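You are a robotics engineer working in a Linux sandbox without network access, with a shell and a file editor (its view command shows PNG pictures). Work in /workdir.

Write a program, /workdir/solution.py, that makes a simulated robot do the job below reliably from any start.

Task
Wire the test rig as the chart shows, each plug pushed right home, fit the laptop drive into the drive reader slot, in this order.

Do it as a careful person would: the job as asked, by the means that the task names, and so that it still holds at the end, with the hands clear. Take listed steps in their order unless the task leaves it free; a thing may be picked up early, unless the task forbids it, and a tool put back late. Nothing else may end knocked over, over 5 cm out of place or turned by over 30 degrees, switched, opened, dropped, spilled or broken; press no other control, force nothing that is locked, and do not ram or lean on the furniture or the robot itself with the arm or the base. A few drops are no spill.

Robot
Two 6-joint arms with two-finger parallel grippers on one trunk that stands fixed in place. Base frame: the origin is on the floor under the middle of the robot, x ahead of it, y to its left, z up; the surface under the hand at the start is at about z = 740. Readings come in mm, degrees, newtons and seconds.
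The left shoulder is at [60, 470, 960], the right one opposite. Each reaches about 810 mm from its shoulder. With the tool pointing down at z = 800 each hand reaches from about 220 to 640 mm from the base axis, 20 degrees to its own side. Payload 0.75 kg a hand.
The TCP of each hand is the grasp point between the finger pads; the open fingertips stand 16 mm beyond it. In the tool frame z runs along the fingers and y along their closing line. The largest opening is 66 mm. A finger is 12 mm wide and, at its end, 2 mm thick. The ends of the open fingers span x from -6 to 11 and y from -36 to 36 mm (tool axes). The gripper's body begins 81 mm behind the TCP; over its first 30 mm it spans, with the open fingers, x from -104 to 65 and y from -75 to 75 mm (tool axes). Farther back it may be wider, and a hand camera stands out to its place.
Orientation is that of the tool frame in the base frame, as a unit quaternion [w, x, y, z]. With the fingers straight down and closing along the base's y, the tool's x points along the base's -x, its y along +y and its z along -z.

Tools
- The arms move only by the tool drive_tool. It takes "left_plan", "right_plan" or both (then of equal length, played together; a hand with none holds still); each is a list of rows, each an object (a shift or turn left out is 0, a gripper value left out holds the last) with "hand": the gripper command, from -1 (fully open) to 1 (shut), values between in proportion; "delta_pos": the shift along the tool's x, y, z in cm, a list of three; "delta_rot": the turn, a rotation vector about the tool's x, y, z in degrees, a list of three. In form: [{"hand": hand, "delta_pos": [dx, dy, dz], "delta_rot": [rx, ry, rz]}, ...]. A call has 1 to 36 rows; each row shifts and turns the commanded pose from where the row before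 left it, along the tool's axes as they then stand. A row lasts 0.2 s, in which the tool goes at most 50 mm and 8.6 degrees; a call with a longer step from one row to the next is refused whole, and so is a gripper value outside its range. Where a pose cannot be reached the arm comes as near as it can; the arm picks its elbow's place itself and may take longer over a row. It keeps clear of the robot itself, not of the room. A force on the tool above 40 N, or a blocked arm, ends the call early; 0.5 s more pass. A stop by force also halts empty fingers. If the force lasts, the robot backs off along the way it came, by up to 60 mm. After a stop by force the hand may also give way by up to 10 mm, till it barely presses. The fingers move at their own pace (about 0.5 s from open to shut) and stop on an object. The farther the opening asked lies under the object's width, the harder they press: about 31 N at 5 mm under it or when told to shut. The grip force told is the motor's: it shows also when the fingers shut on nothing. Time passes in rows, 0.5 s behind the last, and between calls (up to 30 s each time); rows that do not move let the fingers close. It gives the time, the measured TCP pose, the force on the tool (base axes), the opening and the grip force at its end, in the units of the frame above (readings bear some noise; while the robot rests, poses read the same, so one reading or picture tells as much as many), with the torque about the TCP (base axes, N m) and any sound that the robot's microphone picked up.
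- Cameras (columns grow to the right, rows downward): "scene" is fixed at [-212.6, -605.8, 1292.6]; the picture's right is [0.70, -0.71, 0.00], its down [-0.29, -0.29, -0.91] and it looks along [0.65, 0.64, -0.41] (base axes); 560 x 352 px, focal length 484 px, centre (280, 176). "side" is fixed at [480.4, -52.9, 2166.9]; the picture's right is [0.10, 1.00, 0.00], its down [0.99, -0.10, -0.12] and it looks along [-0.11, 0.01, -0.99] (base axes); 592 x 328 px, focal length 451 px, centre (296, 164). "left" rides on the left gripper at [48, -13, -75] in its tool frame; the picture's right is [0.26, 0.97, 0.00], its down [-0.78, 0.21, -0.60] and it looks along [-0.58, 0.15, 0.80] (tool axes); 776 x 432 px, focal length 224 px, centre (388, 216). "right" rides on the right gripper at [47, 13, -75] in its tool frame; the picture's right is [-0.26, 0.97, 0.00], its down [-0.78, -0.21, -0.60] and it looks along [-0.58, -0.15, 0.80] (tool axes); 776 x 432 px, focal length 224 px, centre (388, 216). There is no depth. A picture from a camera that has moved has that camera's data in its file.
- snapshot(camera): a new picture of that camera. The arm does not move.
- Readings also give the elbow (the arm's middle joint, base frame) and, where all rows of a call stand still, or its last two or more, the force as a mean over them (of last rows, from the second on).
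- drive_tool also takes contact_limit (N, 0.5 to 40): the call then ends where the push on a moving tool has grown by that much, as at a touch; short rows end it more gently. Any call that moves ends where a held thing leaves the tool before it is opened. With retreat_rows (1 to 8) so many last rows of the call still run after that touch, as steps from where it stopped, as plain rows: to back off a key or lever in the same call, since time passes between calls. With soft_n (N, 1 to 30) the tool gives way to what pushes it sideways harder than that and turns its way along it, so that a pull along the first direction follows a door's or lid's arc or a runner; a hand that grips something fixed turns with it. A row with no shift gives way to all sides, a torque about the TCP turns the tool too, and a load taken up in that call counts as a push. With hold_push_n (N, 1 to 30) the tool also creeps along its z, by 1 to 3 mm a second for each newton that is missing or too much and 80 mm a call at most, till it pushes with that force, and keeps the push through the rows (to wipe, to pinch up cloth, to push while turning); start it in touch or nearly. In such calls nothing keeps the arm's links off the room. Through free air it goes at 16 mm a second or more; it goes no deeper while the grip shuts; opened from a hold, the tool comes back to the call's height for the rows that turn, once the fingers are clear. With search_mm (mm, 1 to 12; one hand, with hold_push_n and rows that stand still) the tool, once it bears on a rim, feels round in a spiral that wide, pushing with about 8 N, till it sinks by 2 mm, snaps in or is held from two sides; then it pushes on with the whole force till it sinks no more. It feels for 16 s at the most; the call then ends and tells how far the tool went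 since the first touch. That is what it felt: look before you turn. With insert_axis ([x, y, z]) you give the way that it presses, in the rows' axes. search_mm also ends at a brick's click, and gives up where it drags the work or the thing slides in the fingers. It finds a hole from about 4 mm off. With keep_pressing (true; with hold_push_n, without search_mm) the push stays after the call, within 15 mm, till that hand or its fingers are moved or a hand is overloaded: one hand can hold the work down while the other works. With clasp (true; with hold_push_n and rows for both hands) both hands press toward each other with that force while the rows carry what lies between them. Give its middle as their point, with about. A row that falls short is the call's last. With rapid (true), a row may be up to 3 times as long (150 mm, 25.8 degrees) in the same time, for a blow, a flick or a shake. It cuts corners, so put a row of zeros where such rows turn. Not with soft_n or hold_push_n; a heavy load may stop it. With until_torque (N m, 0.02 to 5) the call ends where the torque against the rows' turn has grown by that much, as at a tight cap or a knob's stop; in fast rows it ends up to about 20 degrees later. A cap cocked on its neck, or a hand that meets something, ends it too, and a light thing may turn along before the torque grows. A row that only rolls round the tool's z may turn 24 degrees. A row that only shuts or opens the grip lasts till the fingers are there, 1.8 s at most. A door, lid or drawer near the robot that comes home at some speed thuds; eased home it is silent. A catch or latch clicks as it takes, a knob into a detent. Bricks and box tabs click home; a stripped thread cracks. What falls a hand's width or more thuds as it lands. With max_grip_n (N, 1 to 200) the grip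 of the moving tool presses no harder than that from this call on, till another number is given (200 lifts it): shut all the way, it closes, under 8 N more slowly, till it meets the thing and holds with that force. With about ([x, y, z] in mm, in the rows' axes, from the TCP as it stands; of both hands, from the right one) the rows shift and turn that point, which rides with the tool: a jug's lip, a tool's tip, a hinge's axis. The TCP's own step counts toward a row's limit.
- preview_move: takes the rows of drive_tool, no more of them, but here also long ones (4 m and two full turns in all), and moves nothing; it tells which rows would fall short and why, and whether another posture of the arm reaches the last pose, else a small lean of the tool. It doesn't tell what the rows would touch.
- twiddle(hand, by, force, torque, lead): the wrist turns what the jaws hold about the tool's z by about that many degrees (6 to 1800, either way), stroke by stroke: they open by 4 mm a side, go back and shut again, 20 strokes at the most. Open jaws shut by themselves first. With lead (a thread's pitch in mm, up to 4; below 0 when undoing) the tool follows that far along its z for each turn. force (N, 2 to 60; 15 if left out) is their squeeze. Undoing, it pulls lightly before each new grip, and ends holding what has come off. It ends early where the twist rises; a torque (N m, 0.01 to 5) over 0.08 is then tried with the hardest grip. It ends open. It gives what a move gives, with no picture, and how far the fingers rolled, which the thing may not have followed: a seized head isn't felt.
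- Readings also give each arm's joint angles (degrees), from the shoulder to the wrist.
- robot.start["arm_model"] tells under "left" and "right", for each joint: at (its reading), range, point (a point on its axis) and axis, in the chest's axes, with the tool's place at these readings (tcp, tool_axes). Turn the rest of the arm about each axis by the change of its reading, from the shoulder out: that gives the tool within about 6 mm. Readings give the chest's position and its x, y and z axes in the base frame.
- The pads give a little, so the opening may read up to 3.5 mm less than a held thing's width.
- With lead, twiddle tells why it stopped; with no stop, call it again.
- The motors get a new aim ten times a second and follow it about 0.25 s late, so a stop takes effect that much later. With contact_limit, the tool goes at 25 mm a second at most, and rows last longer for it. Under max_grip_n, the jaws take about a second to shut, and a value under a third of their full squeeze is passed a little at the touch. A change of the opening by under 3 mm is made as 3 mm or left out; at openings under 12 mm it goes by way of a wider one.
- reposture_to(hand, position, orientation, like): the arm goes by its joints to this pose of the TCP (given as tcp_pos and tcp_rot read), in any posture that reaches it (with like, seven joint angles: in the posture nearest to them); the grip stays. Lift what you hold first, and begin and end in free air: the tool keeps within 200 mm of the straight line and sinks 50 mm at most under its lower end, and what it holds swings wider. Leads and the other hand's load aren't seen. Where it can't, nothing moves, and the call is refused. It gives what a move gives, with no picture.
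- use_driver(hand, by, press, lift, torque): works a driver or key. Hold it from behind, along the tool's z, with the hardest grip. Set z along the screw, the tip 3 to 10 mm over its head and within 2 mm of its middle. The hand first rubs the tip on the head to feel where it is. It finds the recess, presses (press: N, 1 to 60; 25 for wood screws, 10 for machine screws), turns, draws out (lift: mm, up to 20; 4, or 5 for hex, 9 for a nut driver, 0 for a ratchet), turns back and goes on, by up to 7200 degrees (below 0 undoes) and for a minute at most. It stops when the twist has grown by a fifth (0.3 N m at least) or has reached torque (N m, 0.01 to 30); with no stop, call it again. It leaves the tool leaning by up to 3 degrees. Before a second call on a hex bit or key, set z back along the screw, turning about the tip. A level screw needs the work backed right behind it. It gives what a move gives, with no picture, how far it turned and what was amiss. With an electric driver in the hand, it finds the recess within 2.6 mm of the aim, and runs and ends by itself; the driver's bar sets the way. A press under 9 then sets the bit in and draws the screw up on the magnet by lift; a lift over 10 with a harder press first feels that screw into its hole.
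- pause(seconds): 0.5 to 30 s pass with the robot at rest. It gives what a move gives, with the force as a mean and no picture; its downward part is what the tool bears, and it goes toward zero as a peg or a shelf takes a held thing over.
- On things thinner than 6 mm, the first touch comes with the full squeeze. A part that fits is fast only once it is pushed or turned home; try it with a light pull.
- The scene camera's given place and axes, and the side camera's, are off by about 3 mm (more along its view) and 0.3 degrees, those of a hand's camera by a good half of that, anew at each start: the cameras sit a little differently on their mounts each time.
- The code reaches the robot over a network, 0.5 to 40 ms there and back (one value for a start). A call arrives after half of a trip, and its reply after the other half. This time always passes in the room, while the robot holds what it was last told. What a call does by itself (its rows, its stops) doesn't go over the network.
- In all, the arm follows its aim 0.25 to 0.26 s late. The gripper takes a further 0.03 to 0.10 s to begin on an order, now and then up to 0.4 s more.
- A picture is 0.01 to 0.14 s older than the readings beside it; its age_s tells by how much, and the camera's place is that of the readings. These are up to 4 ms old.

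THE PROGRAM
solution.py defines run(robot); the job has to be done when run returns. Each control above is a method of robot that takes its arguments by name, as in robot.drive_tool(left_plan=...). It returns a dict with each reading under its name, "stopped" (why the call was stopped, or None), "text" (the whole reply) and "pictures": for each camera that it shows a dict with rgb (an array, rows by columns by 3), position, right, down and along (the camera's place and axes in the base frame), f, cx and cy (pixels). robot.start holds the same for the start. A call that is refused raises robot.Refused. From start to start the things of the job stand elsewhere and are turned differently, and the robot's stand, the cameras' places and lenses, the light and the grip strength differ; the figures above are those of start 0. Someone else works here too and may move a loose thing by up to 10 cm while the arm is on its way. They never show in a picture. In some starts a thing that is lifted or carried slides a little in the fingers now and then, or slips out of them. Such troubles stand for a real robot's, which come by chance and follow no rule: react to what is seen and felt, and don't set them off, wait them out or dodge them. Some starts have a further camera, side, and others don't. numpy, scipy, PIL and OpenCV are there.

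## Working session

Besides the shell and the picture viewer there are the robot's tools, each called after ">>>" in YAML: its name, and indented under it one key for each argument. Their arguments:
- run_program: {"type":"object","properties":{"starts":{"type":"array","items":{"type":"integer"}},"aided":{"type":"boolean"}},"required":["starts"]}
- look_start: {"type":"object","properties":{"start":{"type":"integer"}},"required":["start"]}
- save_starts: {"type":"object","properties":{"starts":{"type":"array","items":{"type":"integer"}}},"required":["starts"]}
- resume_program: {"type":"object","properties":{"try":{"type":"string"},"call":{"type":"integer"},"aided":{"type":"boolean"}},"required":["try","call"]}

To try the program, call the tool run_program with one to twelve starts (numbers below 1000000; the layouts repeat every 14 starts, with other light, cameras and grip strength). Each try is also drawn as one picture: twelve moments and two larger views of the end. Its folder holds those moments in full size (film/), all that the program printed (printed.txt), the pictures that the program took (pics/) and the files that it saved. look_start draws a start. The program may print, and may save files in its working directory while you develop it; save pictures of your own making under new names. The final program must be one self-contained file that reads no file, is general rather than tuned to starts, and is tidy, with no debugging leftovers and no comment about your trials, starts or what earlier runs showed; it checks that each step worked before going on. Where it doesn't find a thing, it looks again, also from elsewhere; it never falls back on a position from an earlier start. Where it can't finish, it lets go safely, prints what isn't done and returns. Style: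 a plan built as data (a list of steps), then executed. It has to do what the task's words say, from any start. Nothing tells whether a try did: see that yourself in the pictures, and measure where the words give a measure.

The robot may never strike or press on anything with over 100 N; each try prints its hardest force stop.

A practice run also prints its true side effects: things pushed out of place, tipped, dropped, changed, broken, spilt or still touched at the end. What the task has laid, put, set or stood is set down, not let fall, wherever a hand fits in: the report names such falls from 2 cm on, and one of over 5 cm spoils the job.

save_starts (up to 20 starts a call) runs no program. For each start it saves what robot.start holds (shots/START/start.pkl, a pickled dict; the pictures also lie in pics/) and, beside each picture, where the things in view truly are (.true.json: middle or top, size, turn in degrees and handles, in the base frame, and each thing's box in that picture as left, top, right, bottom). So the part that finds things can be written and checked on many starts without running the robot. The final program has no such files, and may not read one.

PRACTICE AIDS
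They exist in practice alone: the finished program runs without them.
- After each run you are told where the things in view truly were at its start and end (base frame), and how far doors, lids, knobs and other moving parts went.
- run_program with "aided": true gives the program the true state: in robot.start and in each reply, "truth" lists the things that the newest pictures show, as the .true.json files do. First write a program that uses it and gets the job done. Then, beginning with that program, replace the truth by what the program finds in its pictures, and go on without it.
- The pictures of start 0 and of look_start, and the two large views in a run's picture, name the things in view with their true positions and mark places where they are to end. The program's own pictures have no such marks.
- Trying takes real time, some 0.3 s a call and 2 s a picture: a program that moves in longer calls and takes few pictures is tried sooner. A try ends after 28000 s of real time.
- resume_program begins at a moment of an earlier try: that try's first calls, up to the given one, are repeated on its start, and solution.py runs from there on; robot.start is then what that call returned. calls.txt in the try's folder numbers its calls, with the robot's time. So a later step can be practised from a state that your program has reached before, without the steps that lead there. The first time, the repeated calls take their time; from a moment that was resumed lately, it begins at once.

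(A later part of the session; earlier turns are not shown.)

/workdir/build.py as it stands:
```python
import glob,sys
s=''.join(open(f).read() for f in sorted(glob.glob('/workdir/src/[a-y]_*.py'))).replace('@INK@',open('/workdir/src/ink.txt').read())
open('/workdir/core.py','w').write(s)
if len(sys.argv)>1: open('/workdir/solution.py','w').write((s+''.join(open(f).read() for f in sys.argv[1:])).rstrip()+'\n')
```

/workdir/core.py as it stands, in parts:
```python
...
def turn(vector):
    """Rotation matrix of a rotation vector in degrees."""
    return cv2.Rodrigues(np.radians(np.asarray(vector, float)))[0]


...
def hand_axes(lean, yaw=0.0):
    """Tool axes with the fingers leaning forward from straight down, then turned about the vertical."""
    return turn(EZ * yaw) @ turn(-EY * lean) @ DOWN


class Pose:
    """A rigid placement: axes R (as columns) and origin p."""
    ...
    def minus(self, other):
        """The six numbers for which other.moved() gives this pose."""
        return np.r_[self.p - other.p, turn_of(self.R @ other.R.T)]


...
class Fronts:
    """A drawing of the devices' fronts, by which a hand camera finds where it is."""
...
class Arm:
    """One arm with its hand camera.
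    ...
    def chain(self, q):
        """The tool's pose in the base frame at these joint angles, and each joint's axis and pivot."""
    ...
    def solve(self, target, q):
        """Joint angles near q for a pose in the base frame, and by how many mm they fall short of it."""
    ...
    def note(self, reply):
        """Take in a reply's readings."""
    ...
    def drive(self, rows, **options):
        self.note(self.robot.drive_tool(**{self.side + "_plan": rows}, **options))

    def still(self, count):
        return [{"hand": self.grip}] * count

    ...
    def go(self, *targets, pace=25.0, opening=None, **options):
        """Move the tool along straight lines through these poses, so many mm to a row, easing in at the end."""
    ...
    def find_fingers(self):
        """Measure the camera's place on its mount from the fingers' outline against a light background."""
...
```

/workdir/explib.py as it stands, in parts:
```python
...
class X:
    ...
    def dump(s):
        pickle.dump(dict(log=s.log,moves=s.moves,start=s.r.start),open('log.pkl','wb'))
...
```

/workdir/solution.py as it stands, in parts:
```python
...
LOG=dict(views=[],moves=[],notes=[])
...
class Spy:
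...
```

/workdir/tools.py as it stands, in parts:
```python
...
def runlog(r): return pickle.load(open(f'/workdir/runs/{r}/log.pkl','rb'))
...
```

```bash
cd /workdir; cat e3.py; echo ------; cat e4.py; echo -----; cat tools.py; cat tmp/v4.py
```

```text
def run(robot):
    robot=Spy(robot)
    try: body(robot)
    finally: dump(robot)
def body(robot):
    fronts=Fronts(); arms={s:Arm(robot,s) for s in('left','right')}
    T={}
    for t in robot.start['truth']: T.setdefault(t['name'],[]).append(t)
    O=np.array([T['drive reader slot'][0]['top'][0]-37.4,T['drive reader slot'][0]['top'][1],740])
    def look(arm,tag):
        robot.tag=tag; v=arm.look(fronts); say(v); return v
    def brief(r): return [l for l in r['text'].split('\n') if not l.startswith(('left','right','chest','t:','truth'))]
    for side,jobs in (('left',(('black',51,11,11,20,[440,264]),('red',50,10,12,12,[329,222]))),('right',(('blue',49,11,10,16,[138,0]),('green',51,12,13,15,[96,-96])))):
        arm=arms[side]; y=220+arm.sign*230
        arm.go(Pose(hand_axes(72),[-110,y,330])); robot.tag='fingers'; arm.find_fingers()
        arm.go(Pose(hand_axes(50),[-80,y,130])); look(arm,'cal')
        arm.go(Pose(hand_axes(35),[-80,-O[1]+arm.sign*100,90])); look(arm,'cal')
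        for col,L,nose,h,w,ys in jobs:
          for k,sy in enumerate(ys):
            t=sorted(T[col+' plug'],key=lambda t:-t['centre'][1])[k]
            for u in robot.last_truth:
                if u['name']==col+' plug' and norm(np.subtract(u['centre'],t['centre']))<45: t=u
            yaw=wrap(t['yaw']+90); plug=Pose(turn(EZ*yaw),np.array(t['centre'])-O); plug.p[2]=h/2
            plug=plug@Pose(p=[L/2,0,0])   # origin at nose tip
            lean=30
            hold=Pose(hand_axes(lean),[-nose-14-4,0,19.5-h/2])
            G=plug@hold
            print('==',col,k,r1(plug.p),yaw)
            arm.go(G.moved([0,0,70]),G.moved([-5,0,30]),opening=w+18); look(arm,col+' above')
            arm.go(G.moved([0,0,7]),pace=10); look(arm,col+' near')
            o=[]
            for _ in range(2): arm.shift(G.p-arm.tool.p); o.append(r1(G.minus(arm.tool)))
            print(' down',o,r1(arm.force))
            look(arm,col+' down')
            arm.open_to(0); print(' grip',arm.opening,arm.reply[side+'_gripper_force'],r1(G.minus(arm.tool)))
            look(arm,col+' gripped'); held=arm.tool.inv@plug
            S=Pose(p=[0,sy,35])@hold
            arm.go(arm.tool.moved([-5,0,45]),S.moved([-45,0,15]),S.moved([-20,0,1])); look(arm,col+' pre')
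            nosep=hold.inv.p; o=[]
            for x in (-14,-9,-5):
                arm.shift(np.array([x,sy,35])-arm.tool(nosep),nosep,(.3,1,1)); o.append(r1(arm.tool(nosep)-[0,sy,35]))
            print(' adv',o,r1(S.minus(arm.tool)[3:]),r1(arm.force)); look(arm,col+' close')
            arm.drive(arm.still(4),hold_push_n=20,search_mm=5,insert_axis=(arm.tool.R.T@EX).tolist())
            print(' ins',r1(arm.tool(nosep)-[0,sy,35]),r1(arm.force),arm.opening,brief(arm.reply)); look(arm,col+' in')
            arm.open_to(w+12); print(' open',r1(arm.tool(nosep)-[0,sy,35]),r1(arm.force)); look(arm,col+' released')
            arm.go(arm.tool.moved([-10,0,30]),arm.tool.moved([-30,0,55])); look(arm,col+' after')
            print(' truth',[(r1(np.array(u['centre'])-O),u['yaw'],u['tilt']) for u in robot.last_truth if u['name']==col+' plug'])
        arm.go(Pose(hand_axes(35),[-110,-O[1]+arm.sign*330,200]))
------
def run(robot):
    robot=Spy(robot)
    try: body(robot)
    finally: dump(robot)
def body(robot):
    fronts=Fronts(); arms={s:Arm(robot,s) for s in('left','right')}
    T={}
    for t in robot.start['truth']: T.setdefault(t['name'],[]).append(t)
    O=np.array([T['drive reader slot'][0]['top'][0]-44,T['drive reader slot'][0]['top'][1],742.5])
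    def look(arm,tag):
        robot.tag=tag; v=arm.look(fronts)
        if not v.located: print('NL',tag,end='; ')
        return v
    def brief(r): return [l for l in r['text'].split('\n') if not l.startswith(('left','right','chest','t:','truth'))]
    for side,cols,ys in (('left',('black','red'),(440,260)),('right',('blue','green'),(130,-50))):
        arm=arms[side]; y=220+arm.sign*230
        arm.go(Pose(hand_axes(72),[-110,y,330])); robot.tag='fingers'; print(arm.find_fingers(),end=' ')
        arm.go(Pose(hand_axes(50),[-80,y,130])); look(arm,'cal')
        arm.go(Pose(hand_axes(35),[-80,-O[1]+arm.sign*100,90])); look(arm,'cal')
        for y in ys:
            arm.go(Pose(hand_axes(15),[-140,y,170]),opening=66); look(arm,'survey')
        for col in cols:
          for t in sorted(T[col+' plug'],key=lambda t:-t['centre'][1]):
            yaw=wrap(t['yaw']+90); plug=Pose(turn(EZ*yaw),np.array(t['centre'])-O)
            try:
                arm.go(plug@Pose(hand_axes(25),[5,0,55]),opening=66); look(arm,col+' above')
                arm.go(plug@Pose(hand_axes(25),[0,0,28])); look(arm,col+' near')
                arm.go(arm.tool.moved([0,0,30]))
            except Trouble as e: print(e)
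        if side=='left': arm.go(Pose(hand_axes(45,-40),[-130,-O[1]+arm.sign*30,170])); look(arm,'watch')
    left=arms['left']
    arm.go(Pose(hand_axes(15),[-150,-60,190]),Pose(hand_axes(15),[-130,-190,190])); look(arm,'drive survey')
    t=T['laptop drive'][0]; D=Pose(turn(EZ*(t['yaw']+180)),np.array(t['centre'])-O+[0,0,50])
    arm.go(D.moved([-30,0,60])@Pose(hand_axes(15,-(t['yaw']+180)*.6))); look(arm,'drive above')
    hold=Pose(hand_axes(0),[0,0,-10]); G=D@hold
    arm.go(G.moved([0,0,45]),opening=40); look(arm,'drive near')
    arm.go(G,pace=8); arm.settle(G.p); look(arm,'drive down'); arm.open_to(0); print('grip',arm.opening); look(arm,'drive gripped')
    arm.go(G.moved([0,0,35]),pace=6); arm.go(G.moved([0,0,100])); look(arm,'drive lifted')
    S=Pose(turn(EZ*90),[44,0,68.5+100])@hold
    arm.go(S.moved([0,0,30]),S.moved([0,0,12])); look(arm,'drive over'); look(left,'watch over')
    tip=hold.inv([0,0,-100])
    for z in (8,4): arm.shift(np.array([44,0,68.5+z])-arm.tool(tip),tip,(1,1,.3))
    look(arm,'drive close'); look(left,'watch close'); print(r1(arm.tool(tip)-[44,0,68.5]),r1(S.minus(arm.tool)[3:]))
    for z in (0,-5,-10,-20,-30,-40):
        arm.shift(np.array([44,0,68.5+z])-arm.tool(tip),tip,(1,1,.3)); print(r1(arm.tool(tip)-[44,0,68.5]),r1(arm.force,0),brief(arm.reply))
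        if arm.tool(tip)[2]-68.5>z+4: break
    arm.drive(arm.still(4),hold_push_n=20); print('push',r1(arm.tool(tip)-[44,0,68.5]),r1(arm.force,0),brief(arm.reply)); look(arm,'drive in'); look(left,'watch in')
    arm.go(arm.tool); arm.open_to(30); arm.go(arm.tool.moved([0,0,50])); look(left,'watch after')
-----
import pickle, json, numpy as np, cv2
def load(s): return pickle.load(open(f'/workdir/shots/{s}/start.pkl','rb'))
def save(p,rgb): cv2.imwrite(p,cv2.cvtColor(np.ascontiguousarray(rgb),cv2.COLOR_RGB2BGR))
def up(im,k): return cv2.resize(im,None,fx=k,fy=k,interpolation=cv2.INTER_CUBIC)
def grid(ims,n):
    h=max(i.shape[0] for i in ims); w=max(i.shape[1] for i in ims)
    R=(len(ims)+n-1)//n
    o=np.zeros((R*h,n*w,3),np.uint8)
    for k,i in enumerate(ims):
        o[(k//n)*h:(k//n)*h+i.shape[0],(k%n)*w:(k%n)*w+i.shape[1]]=i
    return o
from scipy.spatial.transform import Rotation as Rot
def camRT(d): 
    R=np.stack([d['right'],d['down'],d['along']],1); u,_,v=np.linalg.svd(R); return u@v,np.array(d['position'],float)
def proj(P,R,t,d):
    q=(np.asarray(P,float)-t)@R
    return np.stack([d['cx']-.5+d['f']*q[...,0]/q[...,2],d['cy']-.5+d['f']*q[...,1]/q[...,2]],-1),q[...,2]
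def rect(d,R,t,X,y0,y1,z0,z1,res):
    ys=np.arange(y0,y1,-res); zs=np.arange(z1,z0,-res)
    Y,Z=np.meshgrid(ys,zs); uv,dep=proj(np.stack([np.full_like(Y,X),Y,Z],-1),R,t,d)
    uv[dep<5]=-100
    return cv2.remap(d['rgb'],uv[...,0].astype('f'),uv[...,1].astype('f'),cv2.INTER_CUBIC)
def runlog(r): return pickle.load(open(f'/workdir/runs/{r}/log.pkl','rb'))
def scatter(panels,W=400,H=260,n=4):
    ims=[]
    for title,series in panels:
        im=np.full((H,W,3),255,'u1'); X=np.concatenate([s[0] for s in series]);Y=np.concatenate([s[1] for s in series])
        x0,x1,y0,y1=X.min(),X.max()+1e-9,Y.min(),Y.max()+1e-9
        fx=lambda x:int(10+(x-x0)/(x1-x0)*(W-20)); fy=lambda y:int(H-10-(y-y0)/(y1-y0)*(H-40))
        cv2.line(im,(fx(0),25),(fx(0),H),(200,200,200));cv2.line(im,(0,fy(0)),(W,fy(0)),(200,200,200))
        for k,(xs,ys) in enumerate(series):
            for a,b in zip(xs,ys): cv2.circle(im,(fx(a),fy(b)),2,[(255,0,0),(0,150,0),(0,0,255),(200,150,0),(200,0,200),(0,180,200)][k%6],-1)
        cv2.putText(im,f'{title} x[{x0:.2f},{x1:.2f}] y[{y0:.2f},{y1:.2f}]',(3,14),0,.42,(0,0,0)); cv2.rectangle(im,(0,0),(W-1,H-1),(0,0,0)); ims.append(im)
    return grid(ims,n)
def rgb_of(d): return cv2.imdecode(d['png'],1)
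def label(im,t):
    im=np.ascontiguousarray(im); cv2.putText(im,t,(4,16),0,.55,(255,255,0),2); return im
import sys; sys.path.insert(0,'/workdir')
from tools import *
L=runlog(sys.argv[1]); V=L['views']; ids=eval(sys.argv[2]); k=float(sys.argv[3]) if len(sys.argv)>3 else 1; n=int(sys.argv[4]) if len(sys.argv)>4 else 2
def crop(d):
    im=rgb_of(d)
    if k>1: im=up(im[70:270,268:508][::-1,::-1],k)
    else: im=im[::-1,::-1]
    return (255*(im/255.)**.75).astype('u1')
save('tmp/f.png',grid([label(crop(V[i]),f"{i} {V[i]['tag']}") for i in ids],n))
```

View /workdir/start0/pics/000_side.png

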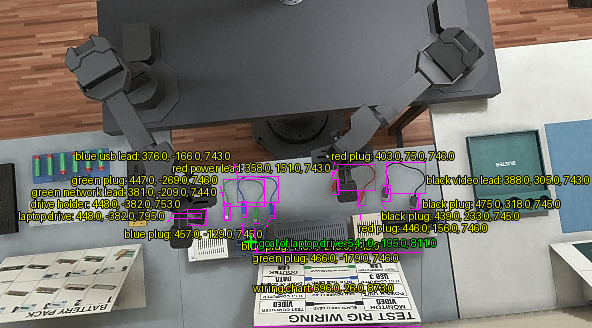

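View /workdir/start0/pics/000_left.png

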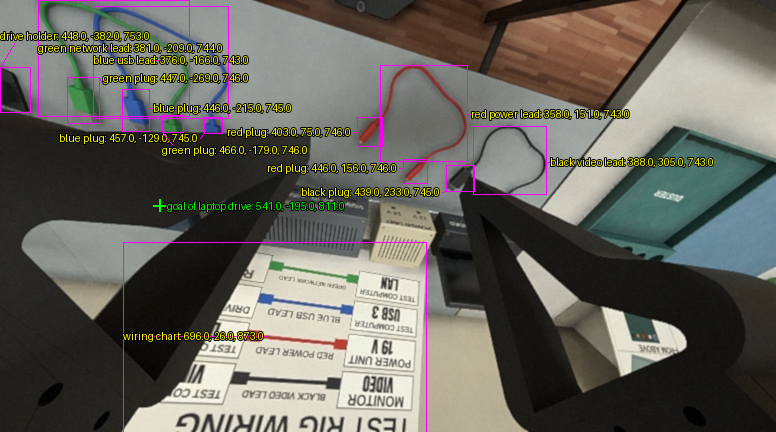

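```bash
cd /workdir; python -c "
from tools import *
for r in ['013_start112','013_start107']:
    L=runlog(r)
    print(r,[(i,v['side'][0],v['tag'],int(v['located'])) for i,v in enumerate(L['views'])])
L=runlog('012_start3'); print([(i,v['tag'],int(v['located'])) for i,v in enumerate(L['views'])])
"; python tmp/v4.py 013_start112 "[3,4,16,17]" 1 2
```

```text
013_start112 [(0, 'l', 'fingers', 0), (1, 'l', 'cal', 1), (2, 'l', 'cal', 1), (3, 'l', 'survey', 1), (4, 'l', 'survey', 1), (5, 'l', 'black above', 1), (6, 'l', 'black near', 1), (7, 'l', 'black above', 1), (8, 'l', 'black near', 1), (9, 'l', 'red above', 1), (10, 'l', 'red near', 1), (11, 'l', 'red above', 1), (12, 'l', 'red near', 1), (13, 'l', 'watch', 1), (14, 'r', 'fingers', 0), (15, 'r', 'cal', 1), (16, 'r', 'cal', 1), (17, 'r', 'survey', 1), (18, 'r', 'survey', 1), (19, 'r', 'blue above', 1), (20, 'r', 'blue near', 1), (21, 'r', 'blue above', 1), (22, 'r', 'blue near', 1), (23, 'r', 'green above', 1), (24, 'r', 'green near', 1), (25, 'r', 'green above', 1), (26, 'r', 'green near', 1), (27, 'r', 'drive survey', 1), (28, 'r', 'drive above', 1), (29, 'r', 'drive near', 1), (30, 'r', 'drive down', 1), (31, 'r', 'drive gripped', 1), (32, 'r', 'drive lifted', 0), (33, 'r', 'drive over', 0), (34, 'l', 'watch over', 1), (35, 'r', 'drive close', 0), (36, 'l', 'watch close', 1), (37, 'r', 'drive in', 0), (38, 'l', 'watch in', 1), (39, 'l', 'watch after', 1)]
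013_start107 [(0, 'l', 'fingers', 0), (1, 'l', 'cal', 1), (2, 'l', 'cal', 1), (3, 'l', 'survey', 1), (4, 'l', 'survey', 1), (5, 'l', 'black above', 1), (6, 'l', 'black near', 1), (7, 'l', 'black above', 1), (8, 'l', 'black near', 1), (9, 'l', 'red above', 1), (10, 'l', 'red near', 1), (11, 'l', 'watch', 1), (12, 'r', 'fingers', 0), (13, 'r', 'cal', 1), (14, 'r', 'cal', 1), (15, 'r', 'survey', 1), (16, 'r', 'survey', 1), (17, 'r', 'blue above', 1), (18, 'r', 'blue near', 1), (19, 'r', 'blue above', 1), (20, 'r', 'blue near', 1), (21, 'r', 'green above', 1), (22, 'r', 'green near', 1), (23, 'r', 'green above', 1), (24, 'r', 'green near', 1), (25, 'r', 'drive survey', 1), (26, 'r', 'drive above', 1), (27, 'r', 'drive near', 1), (28, 'r', 'drive down', 1), (29, 'r', 'drive gripped', 0), (30, 'r', 'drive lifted', 0), (31, 'r', 'drive over', 0), (32, 'l', 'watch over', 1), (33, 'r', 'drive close', 0), (34, 'l', 'watch close', 1), (35, 'r', 'drive in', 0), (36, 'l', 'watch in', 1), (37, 'l', 'watch after', 1)]
[(0, 'fingers', 0), (1, 'cal', 1), (2, 'cal', 1), (3, 'black above', 1), (4, 'black near', 1), (5, 'black down', 1), (6, 'black gripped', 1), (7, 'black pre', 1), (8, 'black close', 0), (9, 'black in', 1), (10, 'black released', 1), (11, 'black after', 1), (12, 'black above', 1), (13, 'black near', 1), (14, 'black down', 1), (15, 'black gripped', 1), (16, 'black pre', 1), (17, 'black close', 1), (18, 'black in', 1), (19, 'black released', 1), (20, 'black after', 1), (21, 'red above', 1), (22, 'red near', 1), (23, 'red down', 1), (24, 'red gripped', 1), (25, 'red pre', 1), (26, 'red close', 1), (27, 'red in', 1), (28, 'red released', 1), (29, 'red after', 1), (30, 'red above', 1), (31, 'red near', 1), (32, 'red down', 1), (33, 'red gripped', 1), (34, 'red pre', 1), (35, 'red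 close', 1), (36, 'red in', 1), (37, 'red released', 1), (38, 'red after', 1), (39, 'fingers', 0), (40, 'cal', 1), (41, 'cal', 1), (42, 'blue above', 1), (43, 'blue near', 1), (44, 'blue down', 1), (45, 'blue gripped', 1), (46, 'blue pre', 1), (47, 'blue close', 1), (48, 'blue in', 1), (49, 'blue released', 1), (50, 'blue after', 1), (51, 'blue above', 1), (52, 'blue near', 0), (53, 'blue down', 1), (54, 'blue gripped', 1), (55, 'blue pre', 1), (56, 'blue close', 1), (57, 'blue in', 1), (58, 'blue released', 1), (59, 'blue after', 1), (60, 'green above', 1), (61, 'green near', 1), (62, 'green down', 1), (63, 'green gripped', 1), (64, 'green pre', 1), (65, 'green close', 1), (66, 'green in', 1), (67, 'green released', 1), (68, 'green after', 1), (69, 'green above', 0), (70, 'green near', 0), (71, 'green down', 0), (72, 'green gripped', 0), (73, 'green pre', 1), (74, 'green close', 1), (75, 'green in', 1), (76, 'green released', 1), (77, 'green after', 1)]
```

View /workdir/tmp/f.png

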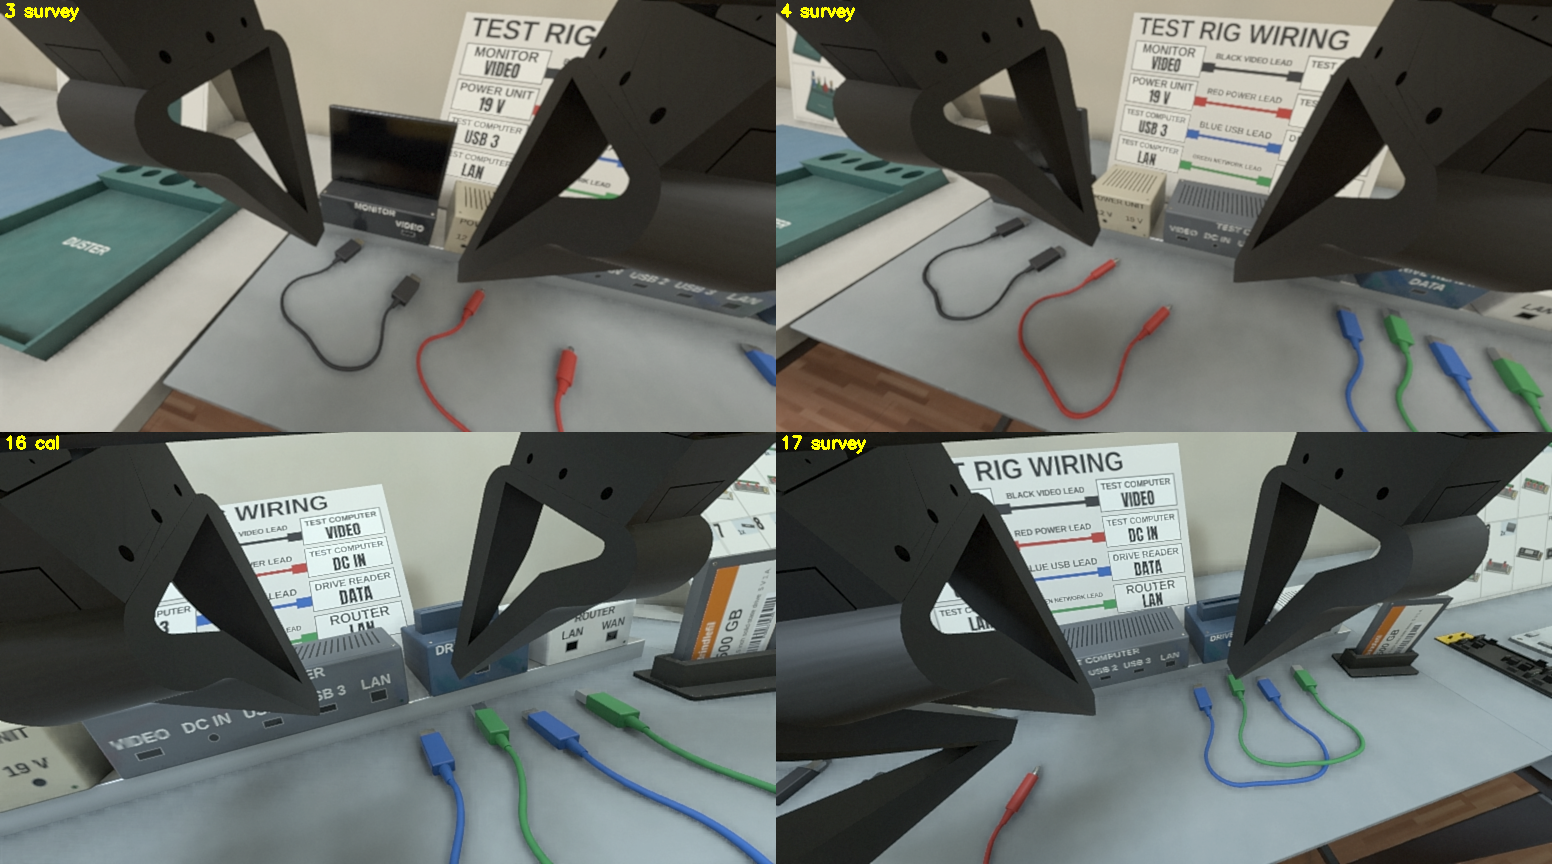

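```bash
cd /workdir; python tmp/v4.py 013_start112 "[6,8,10,12,20,22,24,26]" 1.65 4
```

```text
(no output)
```

View /workdir/tmp/f.png

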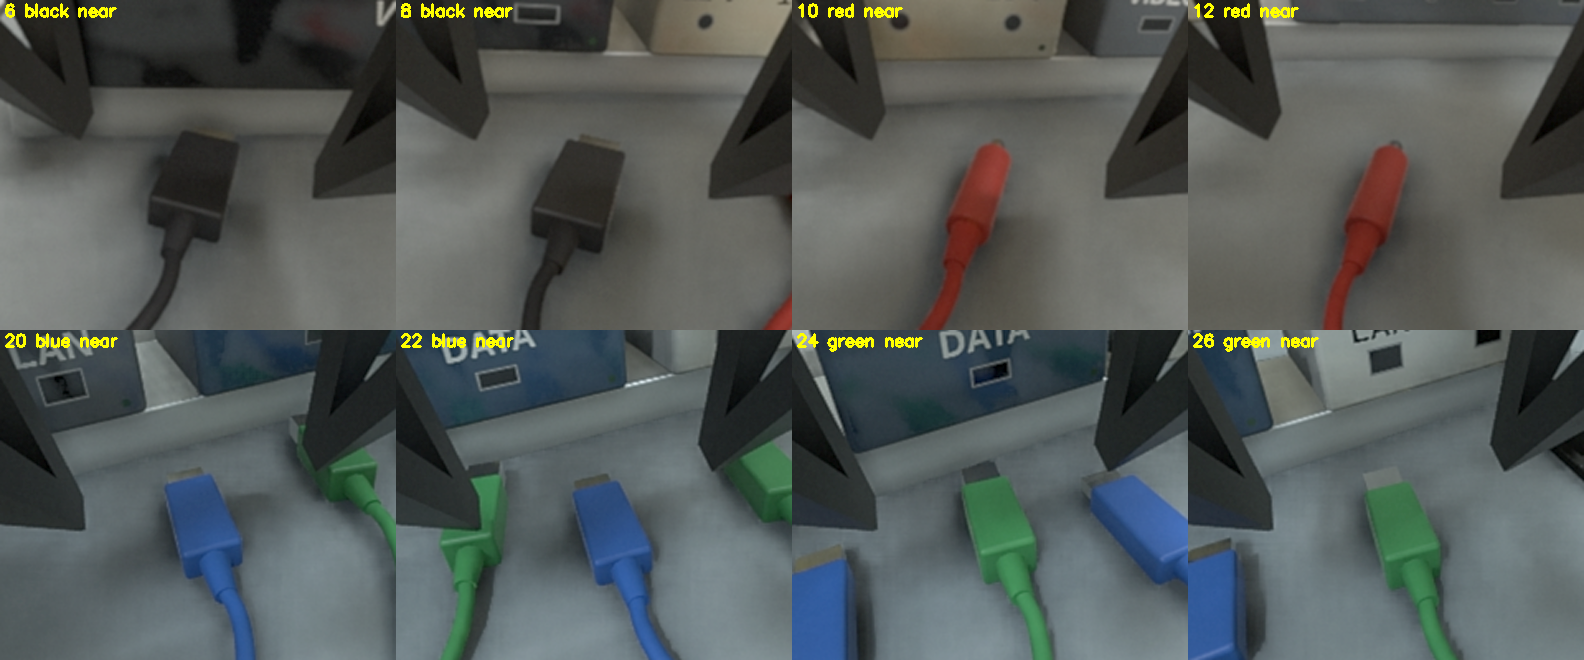

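```bash
cd /workdir; python - <<'E'
s=open('src/x_dbg.txt').read()
s=s.replace("LOG=dict(views=[],moves=[],notes=[])","LOG=dict(views=[],moves=[],notes=[],calls=[])")
s=s.replace("s.t=r.get('t',s.t); return r","s.t=r.get('t',s.t); LOG['calls'].append((n,kw,{k:v for k,v in r.items() if k not in('pictures','truth')},s.tag)); return r")
open('src/x_dbg.txt','w').write(s)
E
cat > e5.py <<'E'
def run(robot):
    robot=Spy(robot)
    try: body(robot)
    finally: dump(robot)
def body(robot):
    fronts=Fronts(); arms={s:Arm(robot,s) for s in('left','right')}
    def look(arm,tag):
        robot.tag=tag; v=arm.look(fronts)
        if not v.located: print('NL',tag,end='; ')
        return v
    for side,yy in (('left',300),('right',40)):
        arm=arms[side]; y=220+arm.sign*230
        arm.go(Pose(hand_axes(72),[-110,y,330])); robot.tag='fingers'; print(arm.find_fingers(),end=' ')
        arm.go(Pose(hand_axes(50),[-80,y,130])); look(arm,'cal')
        arm.go(Pose(hand_axes(35),[-80,195+arm.sign*100,90])); look(arm,'cal')
        arm.go(Pose(hand_axes(35),[-30,280 if side=='left' else 115,50]),opening=0); look(arm,'cal')
        robot.tag='press'
        R=arm.chain(arm.q+arm.lag)[0].R
        def row(v,w=(0,0,0)): return [{"hand":1,"delta_pos":(R.T@np.array(v)/20).tolist(),"delta_rot":(R.T@np.array(w)/2).tolist()}]*2+arm.still(1)
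        for v in [(10,0,0)]*2+[(5,0,0)]*5+[(0,4,0)]*2+[(0,-4,0)]*4+[(0,4,0)]*2+[(0,0,4)]*2+[(0,0,-4)]*4+[(0,0,4)]*2+[(5,0,0)]*2+[(-5,0,0)]*8+[(-15,0,0)]:
            arm.drive(row(v))
            if arm.stopped: print('stopped',arm.stopped); break
        robot.tag='away'
        arm.go(Pose(hand_axes(35),[-110,195+arm.sign*330,200]))
E
python build.py src/x_dbg.txt e5.py
```

```text
(no output)
```

>>> run_program:
  starts: [0]
  aided: true

```text
start 0: the program ran to its end; ended at 44 s after 26 calls; force stops 2, the hardest at 40 N; side effects: none; picture: runs/014_start0/film.png
truly, at the start (base frame, mm): black video lead middle [388.0, 305.0, 743.0]; black plug middle [475.0, 318.0, 745.0], turned -113.0 degrees; black plug middle [439.0, 233.0, 745.0], turned -113.0 degrees; red power lead middle [358.0, 151.0, 743.0]; red plug middle [446.0, 156.0, 746.0], turned -118.0 degrees; red plug middle [403.0, 75.0, 746.0], turned -118.0 degrees; blue usb lead middle [376.0, -166.0, 743.0]; blue plug middle [457.0, -129.0, 745.0], turned -94.0 degrees; blue plug middle [446.0, -215.0, 745.0], turned -94.0 degrees; green network lead middle [381.0, -209.0, 744.0]; green plug middle [466.0, -179.0, 746.0], turned -100.0 degrees; green plug middle [447.0, -269.0, 746.0], turned -100.0 degrees; laptop drive middle [448.0, -382.0, 795.0], turned -103.0 degrees; drive reader slot top [541.0, -195.0, 811.0], turned -90.0 degrees; drive holder middle [448.0, -382.0, 753.0], turned -103.0 degrees; wiring chart middle [696.0, 26.0, 873.0], turned -94.0 degrees
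truly, at the end (base frame, mm): black video lead middle [388.0, 305.0, 743.0]; black plug middle [475.0, 318.0, 745.0], turned -113.0 degrees; black plug middle [439.0, 233.0, 745.0], turned -113.0 degrees; red power lead middle [358.0, 151.0, 743.0]; red plug middle [446.0, 156.0, 746.0], turned -118.0 degrees; red plug middle [403.0, 75.0, 746.0], turned -118.0 degrees; blue usb lead middle [376.0, -166.0, 743.0]; blue plug middle [457.0, -129.0, 745.0], turned -94.0 degrees; blue plug middle [446.0, -215.0, 745.0], turned -94.0 degrees; green network lead middle [381.0, -209.0, 744.0]; green plug middle [466.0, -179.0, 746.0], turned -100.0 degrees; green plug middle [447.0, -269.0, 746.0], turned -100.0 degrees; laptop drive middle [448.0, -382.0, 795.0], turned -103.0 degrees; drive reader slot top [541.0, -195.0, 811.0], turned -90.0 degrees; drive holder middle [448.0, -382.0, 753.0], turned -103.0 degrees; battery shell middle [346.0, -545.0, 747.0], turned -2.0 degrees
True stopped stopped in row 3 (left hand): the force on the tool passed its limit at 40 N (the readings are from after the stop); the commanded pose is now the measured one
True stopped stopped in row 3 (right hand): the force on the tool passed its limit at 40 N (the readings are from after the stop); the commanded pose is now the measured one
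```

```bash
cd /workdir; cat > an9.py <<'E'
import sys; from tools import *; from core import *
L=runlog(sys.argv[1])
class R: start=L['start']
for side in('left','right'):
    a=Arm(R,side)
    aim=None; prev=None
    for n,kw,r,tag in L['calls']:
        if n!='drive_tool' or side+'_plan' not in kw: continue
        a.note(r)
        pose,axes,piv=a.chain(a.q)
        J=np.vstack([np.cross(axes,pose.p-piv).T/1000,axes.T])
        w=np.r_[r[side+'_contact_force'],r[side+'_torque']]
        print(tag,np.round(pose.p,1),np.round(w[:3],1),np.round(w[3:],2),'tau',np.round(-J.T@w,2),'q',np.round(a.q,2))
E
python an9.py 014_start0
```

```text
None [ 389.   228.9 1068.4] [ 5.8 -8.   0.8] [-0.1   0.22 -0.3 ] tau [-1.53 -0.79  2.21  0.78  1.7   0.  ] q [ 60.02  -9.22 125.86 -85.19  55.7  110.32]
fingers [421.2 230.9 871. ] [-4.8  5.3  2.9] [ 0.09 -0.09  0.18] tau [ 0.95  0.56 -1.79 -0.52 -0.95 -0.05] q [ 49.17  14.58 127.73 -90.93  35.81 127.47]
cal [409.3 102.3 828.8] [-5.7 11.1  1.7] [-0.27 -0.07 -0.17] tau [ 1.61 -0.52 -3.68 -0.45 -1.89 -0.01] q [ 56.82  31.    98.62 -45.8   39.49  91.13]
cal [463.4  86.7 791.5] [-7.8  8.8  3.5] [0.19 0.07 0.2 ] tau [ 0.76 -0.25 -3.26 -0.54 -2.07 -0.06] q [ 52.47  41.8   86.75 -45.31  37.45  87.14]
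press [474.6  85.9 791.3] [-8.2 10.5  3.4] [-0.02 -0.07 -0.02] tau [ 1.18 -0.29 -3.52 -0.4  -2.13  0.01] q [ 51.46  42.89  84.63 -44.4   37.41  85.21]
press [484.2  84.9 790.6] [-10.2  11.8   3.4] [-0.24 -0.1  -0.22] tau [ 0.86 -0.47 -4.04 -0.51 -2.15  0.05] q [ 50.6   43.95  82.61 -43.31  37.4   83.19]
press [484.6  84.5 790.4] [-21.4  18.1   9.6] [-0.14 -0.07 -0.17] tau [-0.74  0.92 -6.28 -1.09 -3.68  0.06] q [ 50.58  44.24  81.89 -42.38  38.12  82.34]
press [484.3  84.  790.4] [-2.1  1.9 -0.7] [0.09 0.03 0.11] tau [ 0.11 -0.96 -1.27 -0.26 -0.59 -0.04] q [ 50.63  44.51  81.09 -41.27  39.11  81.31]
away [380.6 331.2 940.9] [ 8.3 -6.2 -1.7] [-0.22 -0.19 -0.18] tau [-1.01 -0.11  3.04  0.2   1.97  0.03] q [ 32.82 -12.76 135.39 -34.35  30.37  59.47]
away [ 390.  -229.1 1064.7] [ 1.4 -1.1  3.4] [0.07 0.19 0.25] tau [ 0.45  1.26  1.14  0.44 -0.16  0.01] q [ 59.86  -8.74 126.14 -85.59  55.64 109.87]
fingers [ 422.4 -230.1  869.9] [-6.2 -5.2  3.1] [-0.15 -0.14 -0.15] tau [ 0.55  0.55 -2.06 -0.51 -0.9   0.02] q [ 49.17  15.   127.35 -90.65  35.98 127.5 ]
cal [ 418.2 -102.8  832.6] [-6.4 -9.6  2. ] [ 0.22 -0.09  0.15] tau [ 0.94 -0.23 -3.24 -0.44 -1.68  0.  ] q [ 55.89  31.44  96.72 -44.13  40.61  86.6 ]
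cal [468.  -84.9 792. ] [-7.9 -8.5  2.8] [-0.19 -0.02 -0.06] tau [ 0.49 -0.53 -3.3  -0.43 -2.01  0.05] q [ 52.08  42.77  84.12 -42.13  39.41  81.38]
press [477.9 -83.9 791.8] [ -8.3 -10.4   3.5] [ 0.1  -0.07  0.1 ] tau [ 1.04 -0.15 -3.36 -0.36 -2.06  0.03] q [ 51.18  43.78  82.12 -41.13  39.41  79.38]
press [487.  -83.3 792. ] [-12.6 -12.6   4.8] [ 0.19 -0.11  0.15] tau [ 0.36 -0.03 -4.28 -0.62 -2.52  0.02] q [ 50.38  44.79  79.94 -39.88  39.92  77.33]
press [487.3 -82.8 791.8] [-21.7 -18.    8.6] [ 0.17 -0.07  0.14] tau [-0.85  0.42 -6.47 -1.19 -3.88  0.03] q [ 50.34  45.07  79.25 -38.99  40.57  76.39]
press [486.8 -82.5 791.5] [-2.6 -2.1  1.3] [-0.12  0.08 -0.13] tau [ 0.02  0.05 -0.84 -0.19 -0.67 -0.05] q [ 50.41  45.41  78.38 -37.99  41.71  75.47]
away [ 384.4 -333.1  941.7] [ 8.1  5.1 -2.3] [ 0.14 -0.22  0.16] tau [-0.71 -0.36  2.55  0.24  1.73  0.06] q [ 31.77 -12.02 133.9  -31.3   31.61  53.91]
```

```bash
cd /workdir; sed -i 's/for v in \[(10,0,0)\]\*2+.*/for v in [(10,0,0),(6,0,0)]+[(1.5,0,0)]*6+[(0,1.5,0)]*2+[(0,-1.5,0)]*4+[(0,1.5,0)]*2+[(0,0,1.5)]*2+[(0,0,-1.5)]*4+[(0,0,1.5)]*2+[(-1.5,0,0)]*8+[(-15,0,0)]:/' e5.py; python build.py src/x_dbg.txt e5.py
cat > an9.py <<'E'
import sys; from tools import *; from core import *
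np.set_printoptions(suppress=True,linewidth=200)
L=runlog(sys.argv[1])
class R: start=L['start']
for side in('left','right'):
    a=Arm(R,side)
    w,x,y,z=L['start'][side+'_tcp_rot']; aim=Pose(Rotation.from_quat([x,y,z,w]).as_matrix(),L['start'][side+'_tcp_pos'])
    for n,kw,r,tag in L['calls']:
        if n!='drive_tool' or side+'_plan' not in kw: continue
        for row in kw[side+'_plan']: aim=aim@Pose(turn(row.get('delta_rot',[0,0,0])),10*np.array(row.get('delta_pos',[0,0,0])))
        a.note(r)
        pose,axes,piv=a.chain(a.q)
        if r['stopped']: aim=pose
        qa=a.solve(aim,a.q)[0]
        J=np.vstack([np.cross(axes,pose.p-piv).T/1000,axes.T])
        w=np.r_[r[side+'_contact_force'],r[side+'_torque']]
        print(tag,np.round(pose.p,1),np.round(aim.minus(pose),1),np.round(w[:3],1),np.round(w[3:],2),'tau',np.round(-J.T@w,2),'lag',np.round(qa-a.q,2))
E
```

```text
(no output)
```

>>> run_program:
  starts: [0]
  aided: true

```text
start 0: the program ran to its end; ended at 110 s after 84 calls; force stops 0; side effects: none; picture: runs/015_start0/film.png
truly, at the start (base frame, mm): black video lead middle [388.0, 305.0, 743.0]; black plug middle [475.0, 318.0, 745.0], turned -113.0 degrees; black plug middle [439.0, 233.0, 745.0], turned -113.0 degrees; red power lead middle [358.0, 151.0, 743.0]; red plug middle [446.0, 156.0, 746.0], turned -118.0 degrees; red plug middle [403.0, 75.0, 746.0], turned -118.0 degrees; blue usb lead middle [376.0, -166.0, 743.0]; blue plug middle [457.0, -129.0, 745.0], turned -94.0 degrees; blue plug middle [446.0, -215.0, 745.0], turned -94.0 degrees; green network lead middle [381.0, -209.0, 744.0]; green plug middle [466.0, -179.0, 746.0], turned -100.0 degrees; green plug middle [447.0, -269.0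, 746.0], turned -100.0 degrees; laptop drive middle [448.0, -382.0, 795.0], turned -103.0 degrees; drive reader slot top [541.0, -195.0, 811.0], turned -90.0 degrees; drive holder middle [448.0, -382.0, 753.0], turned -103.0 degrees; wiring chart middle [696.0, 26.0, 873.0], turned -94.0 degrees
truly, at the end (base frame, mm): black video lead middle [388.0, 305.0, 743.0]; black plug middle [475.0, 318.0, 745.0], turned -113.0 degrees; black plug middle [439.0, 233.0, 745.0], turned -113.0 degrees; red power lead middle [358.0, 151.0, 743.0]; red plug middle [446.0, 156.0, 746.0], turned -118.0 degrees; red plug middle [403.0, 75.0, 746.0], turned -118.0 degrees; blue usb lead middle [376.0, -166.0, 743.0]; blue plug middle [457.0, -129.0, 745.0], turned -94.0 degrees; blue plug middle [446.0, -215.0, 745.0], turned -94.0 degrees; green network lead middle [381.0, -209.0, 744.0]; green plug middle [466.0, -179.0, 746.0], turned -100.0 degrees; green plug middle [447.0, -269.0, 746.0], turned -100.0 degrees; laptop drive middle [448.0, -382.0, 795.0], turned -103.0 degrees; drive reader slot top [541.0, -195.0, 811.0], turned -90.0 degrees; drive holder middle [448.0, -382.0, 753.0], turned -103.0 degrees; battery shell middle [346.0, -545.0, 747.0], turned -2.0 degrees
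True True
```

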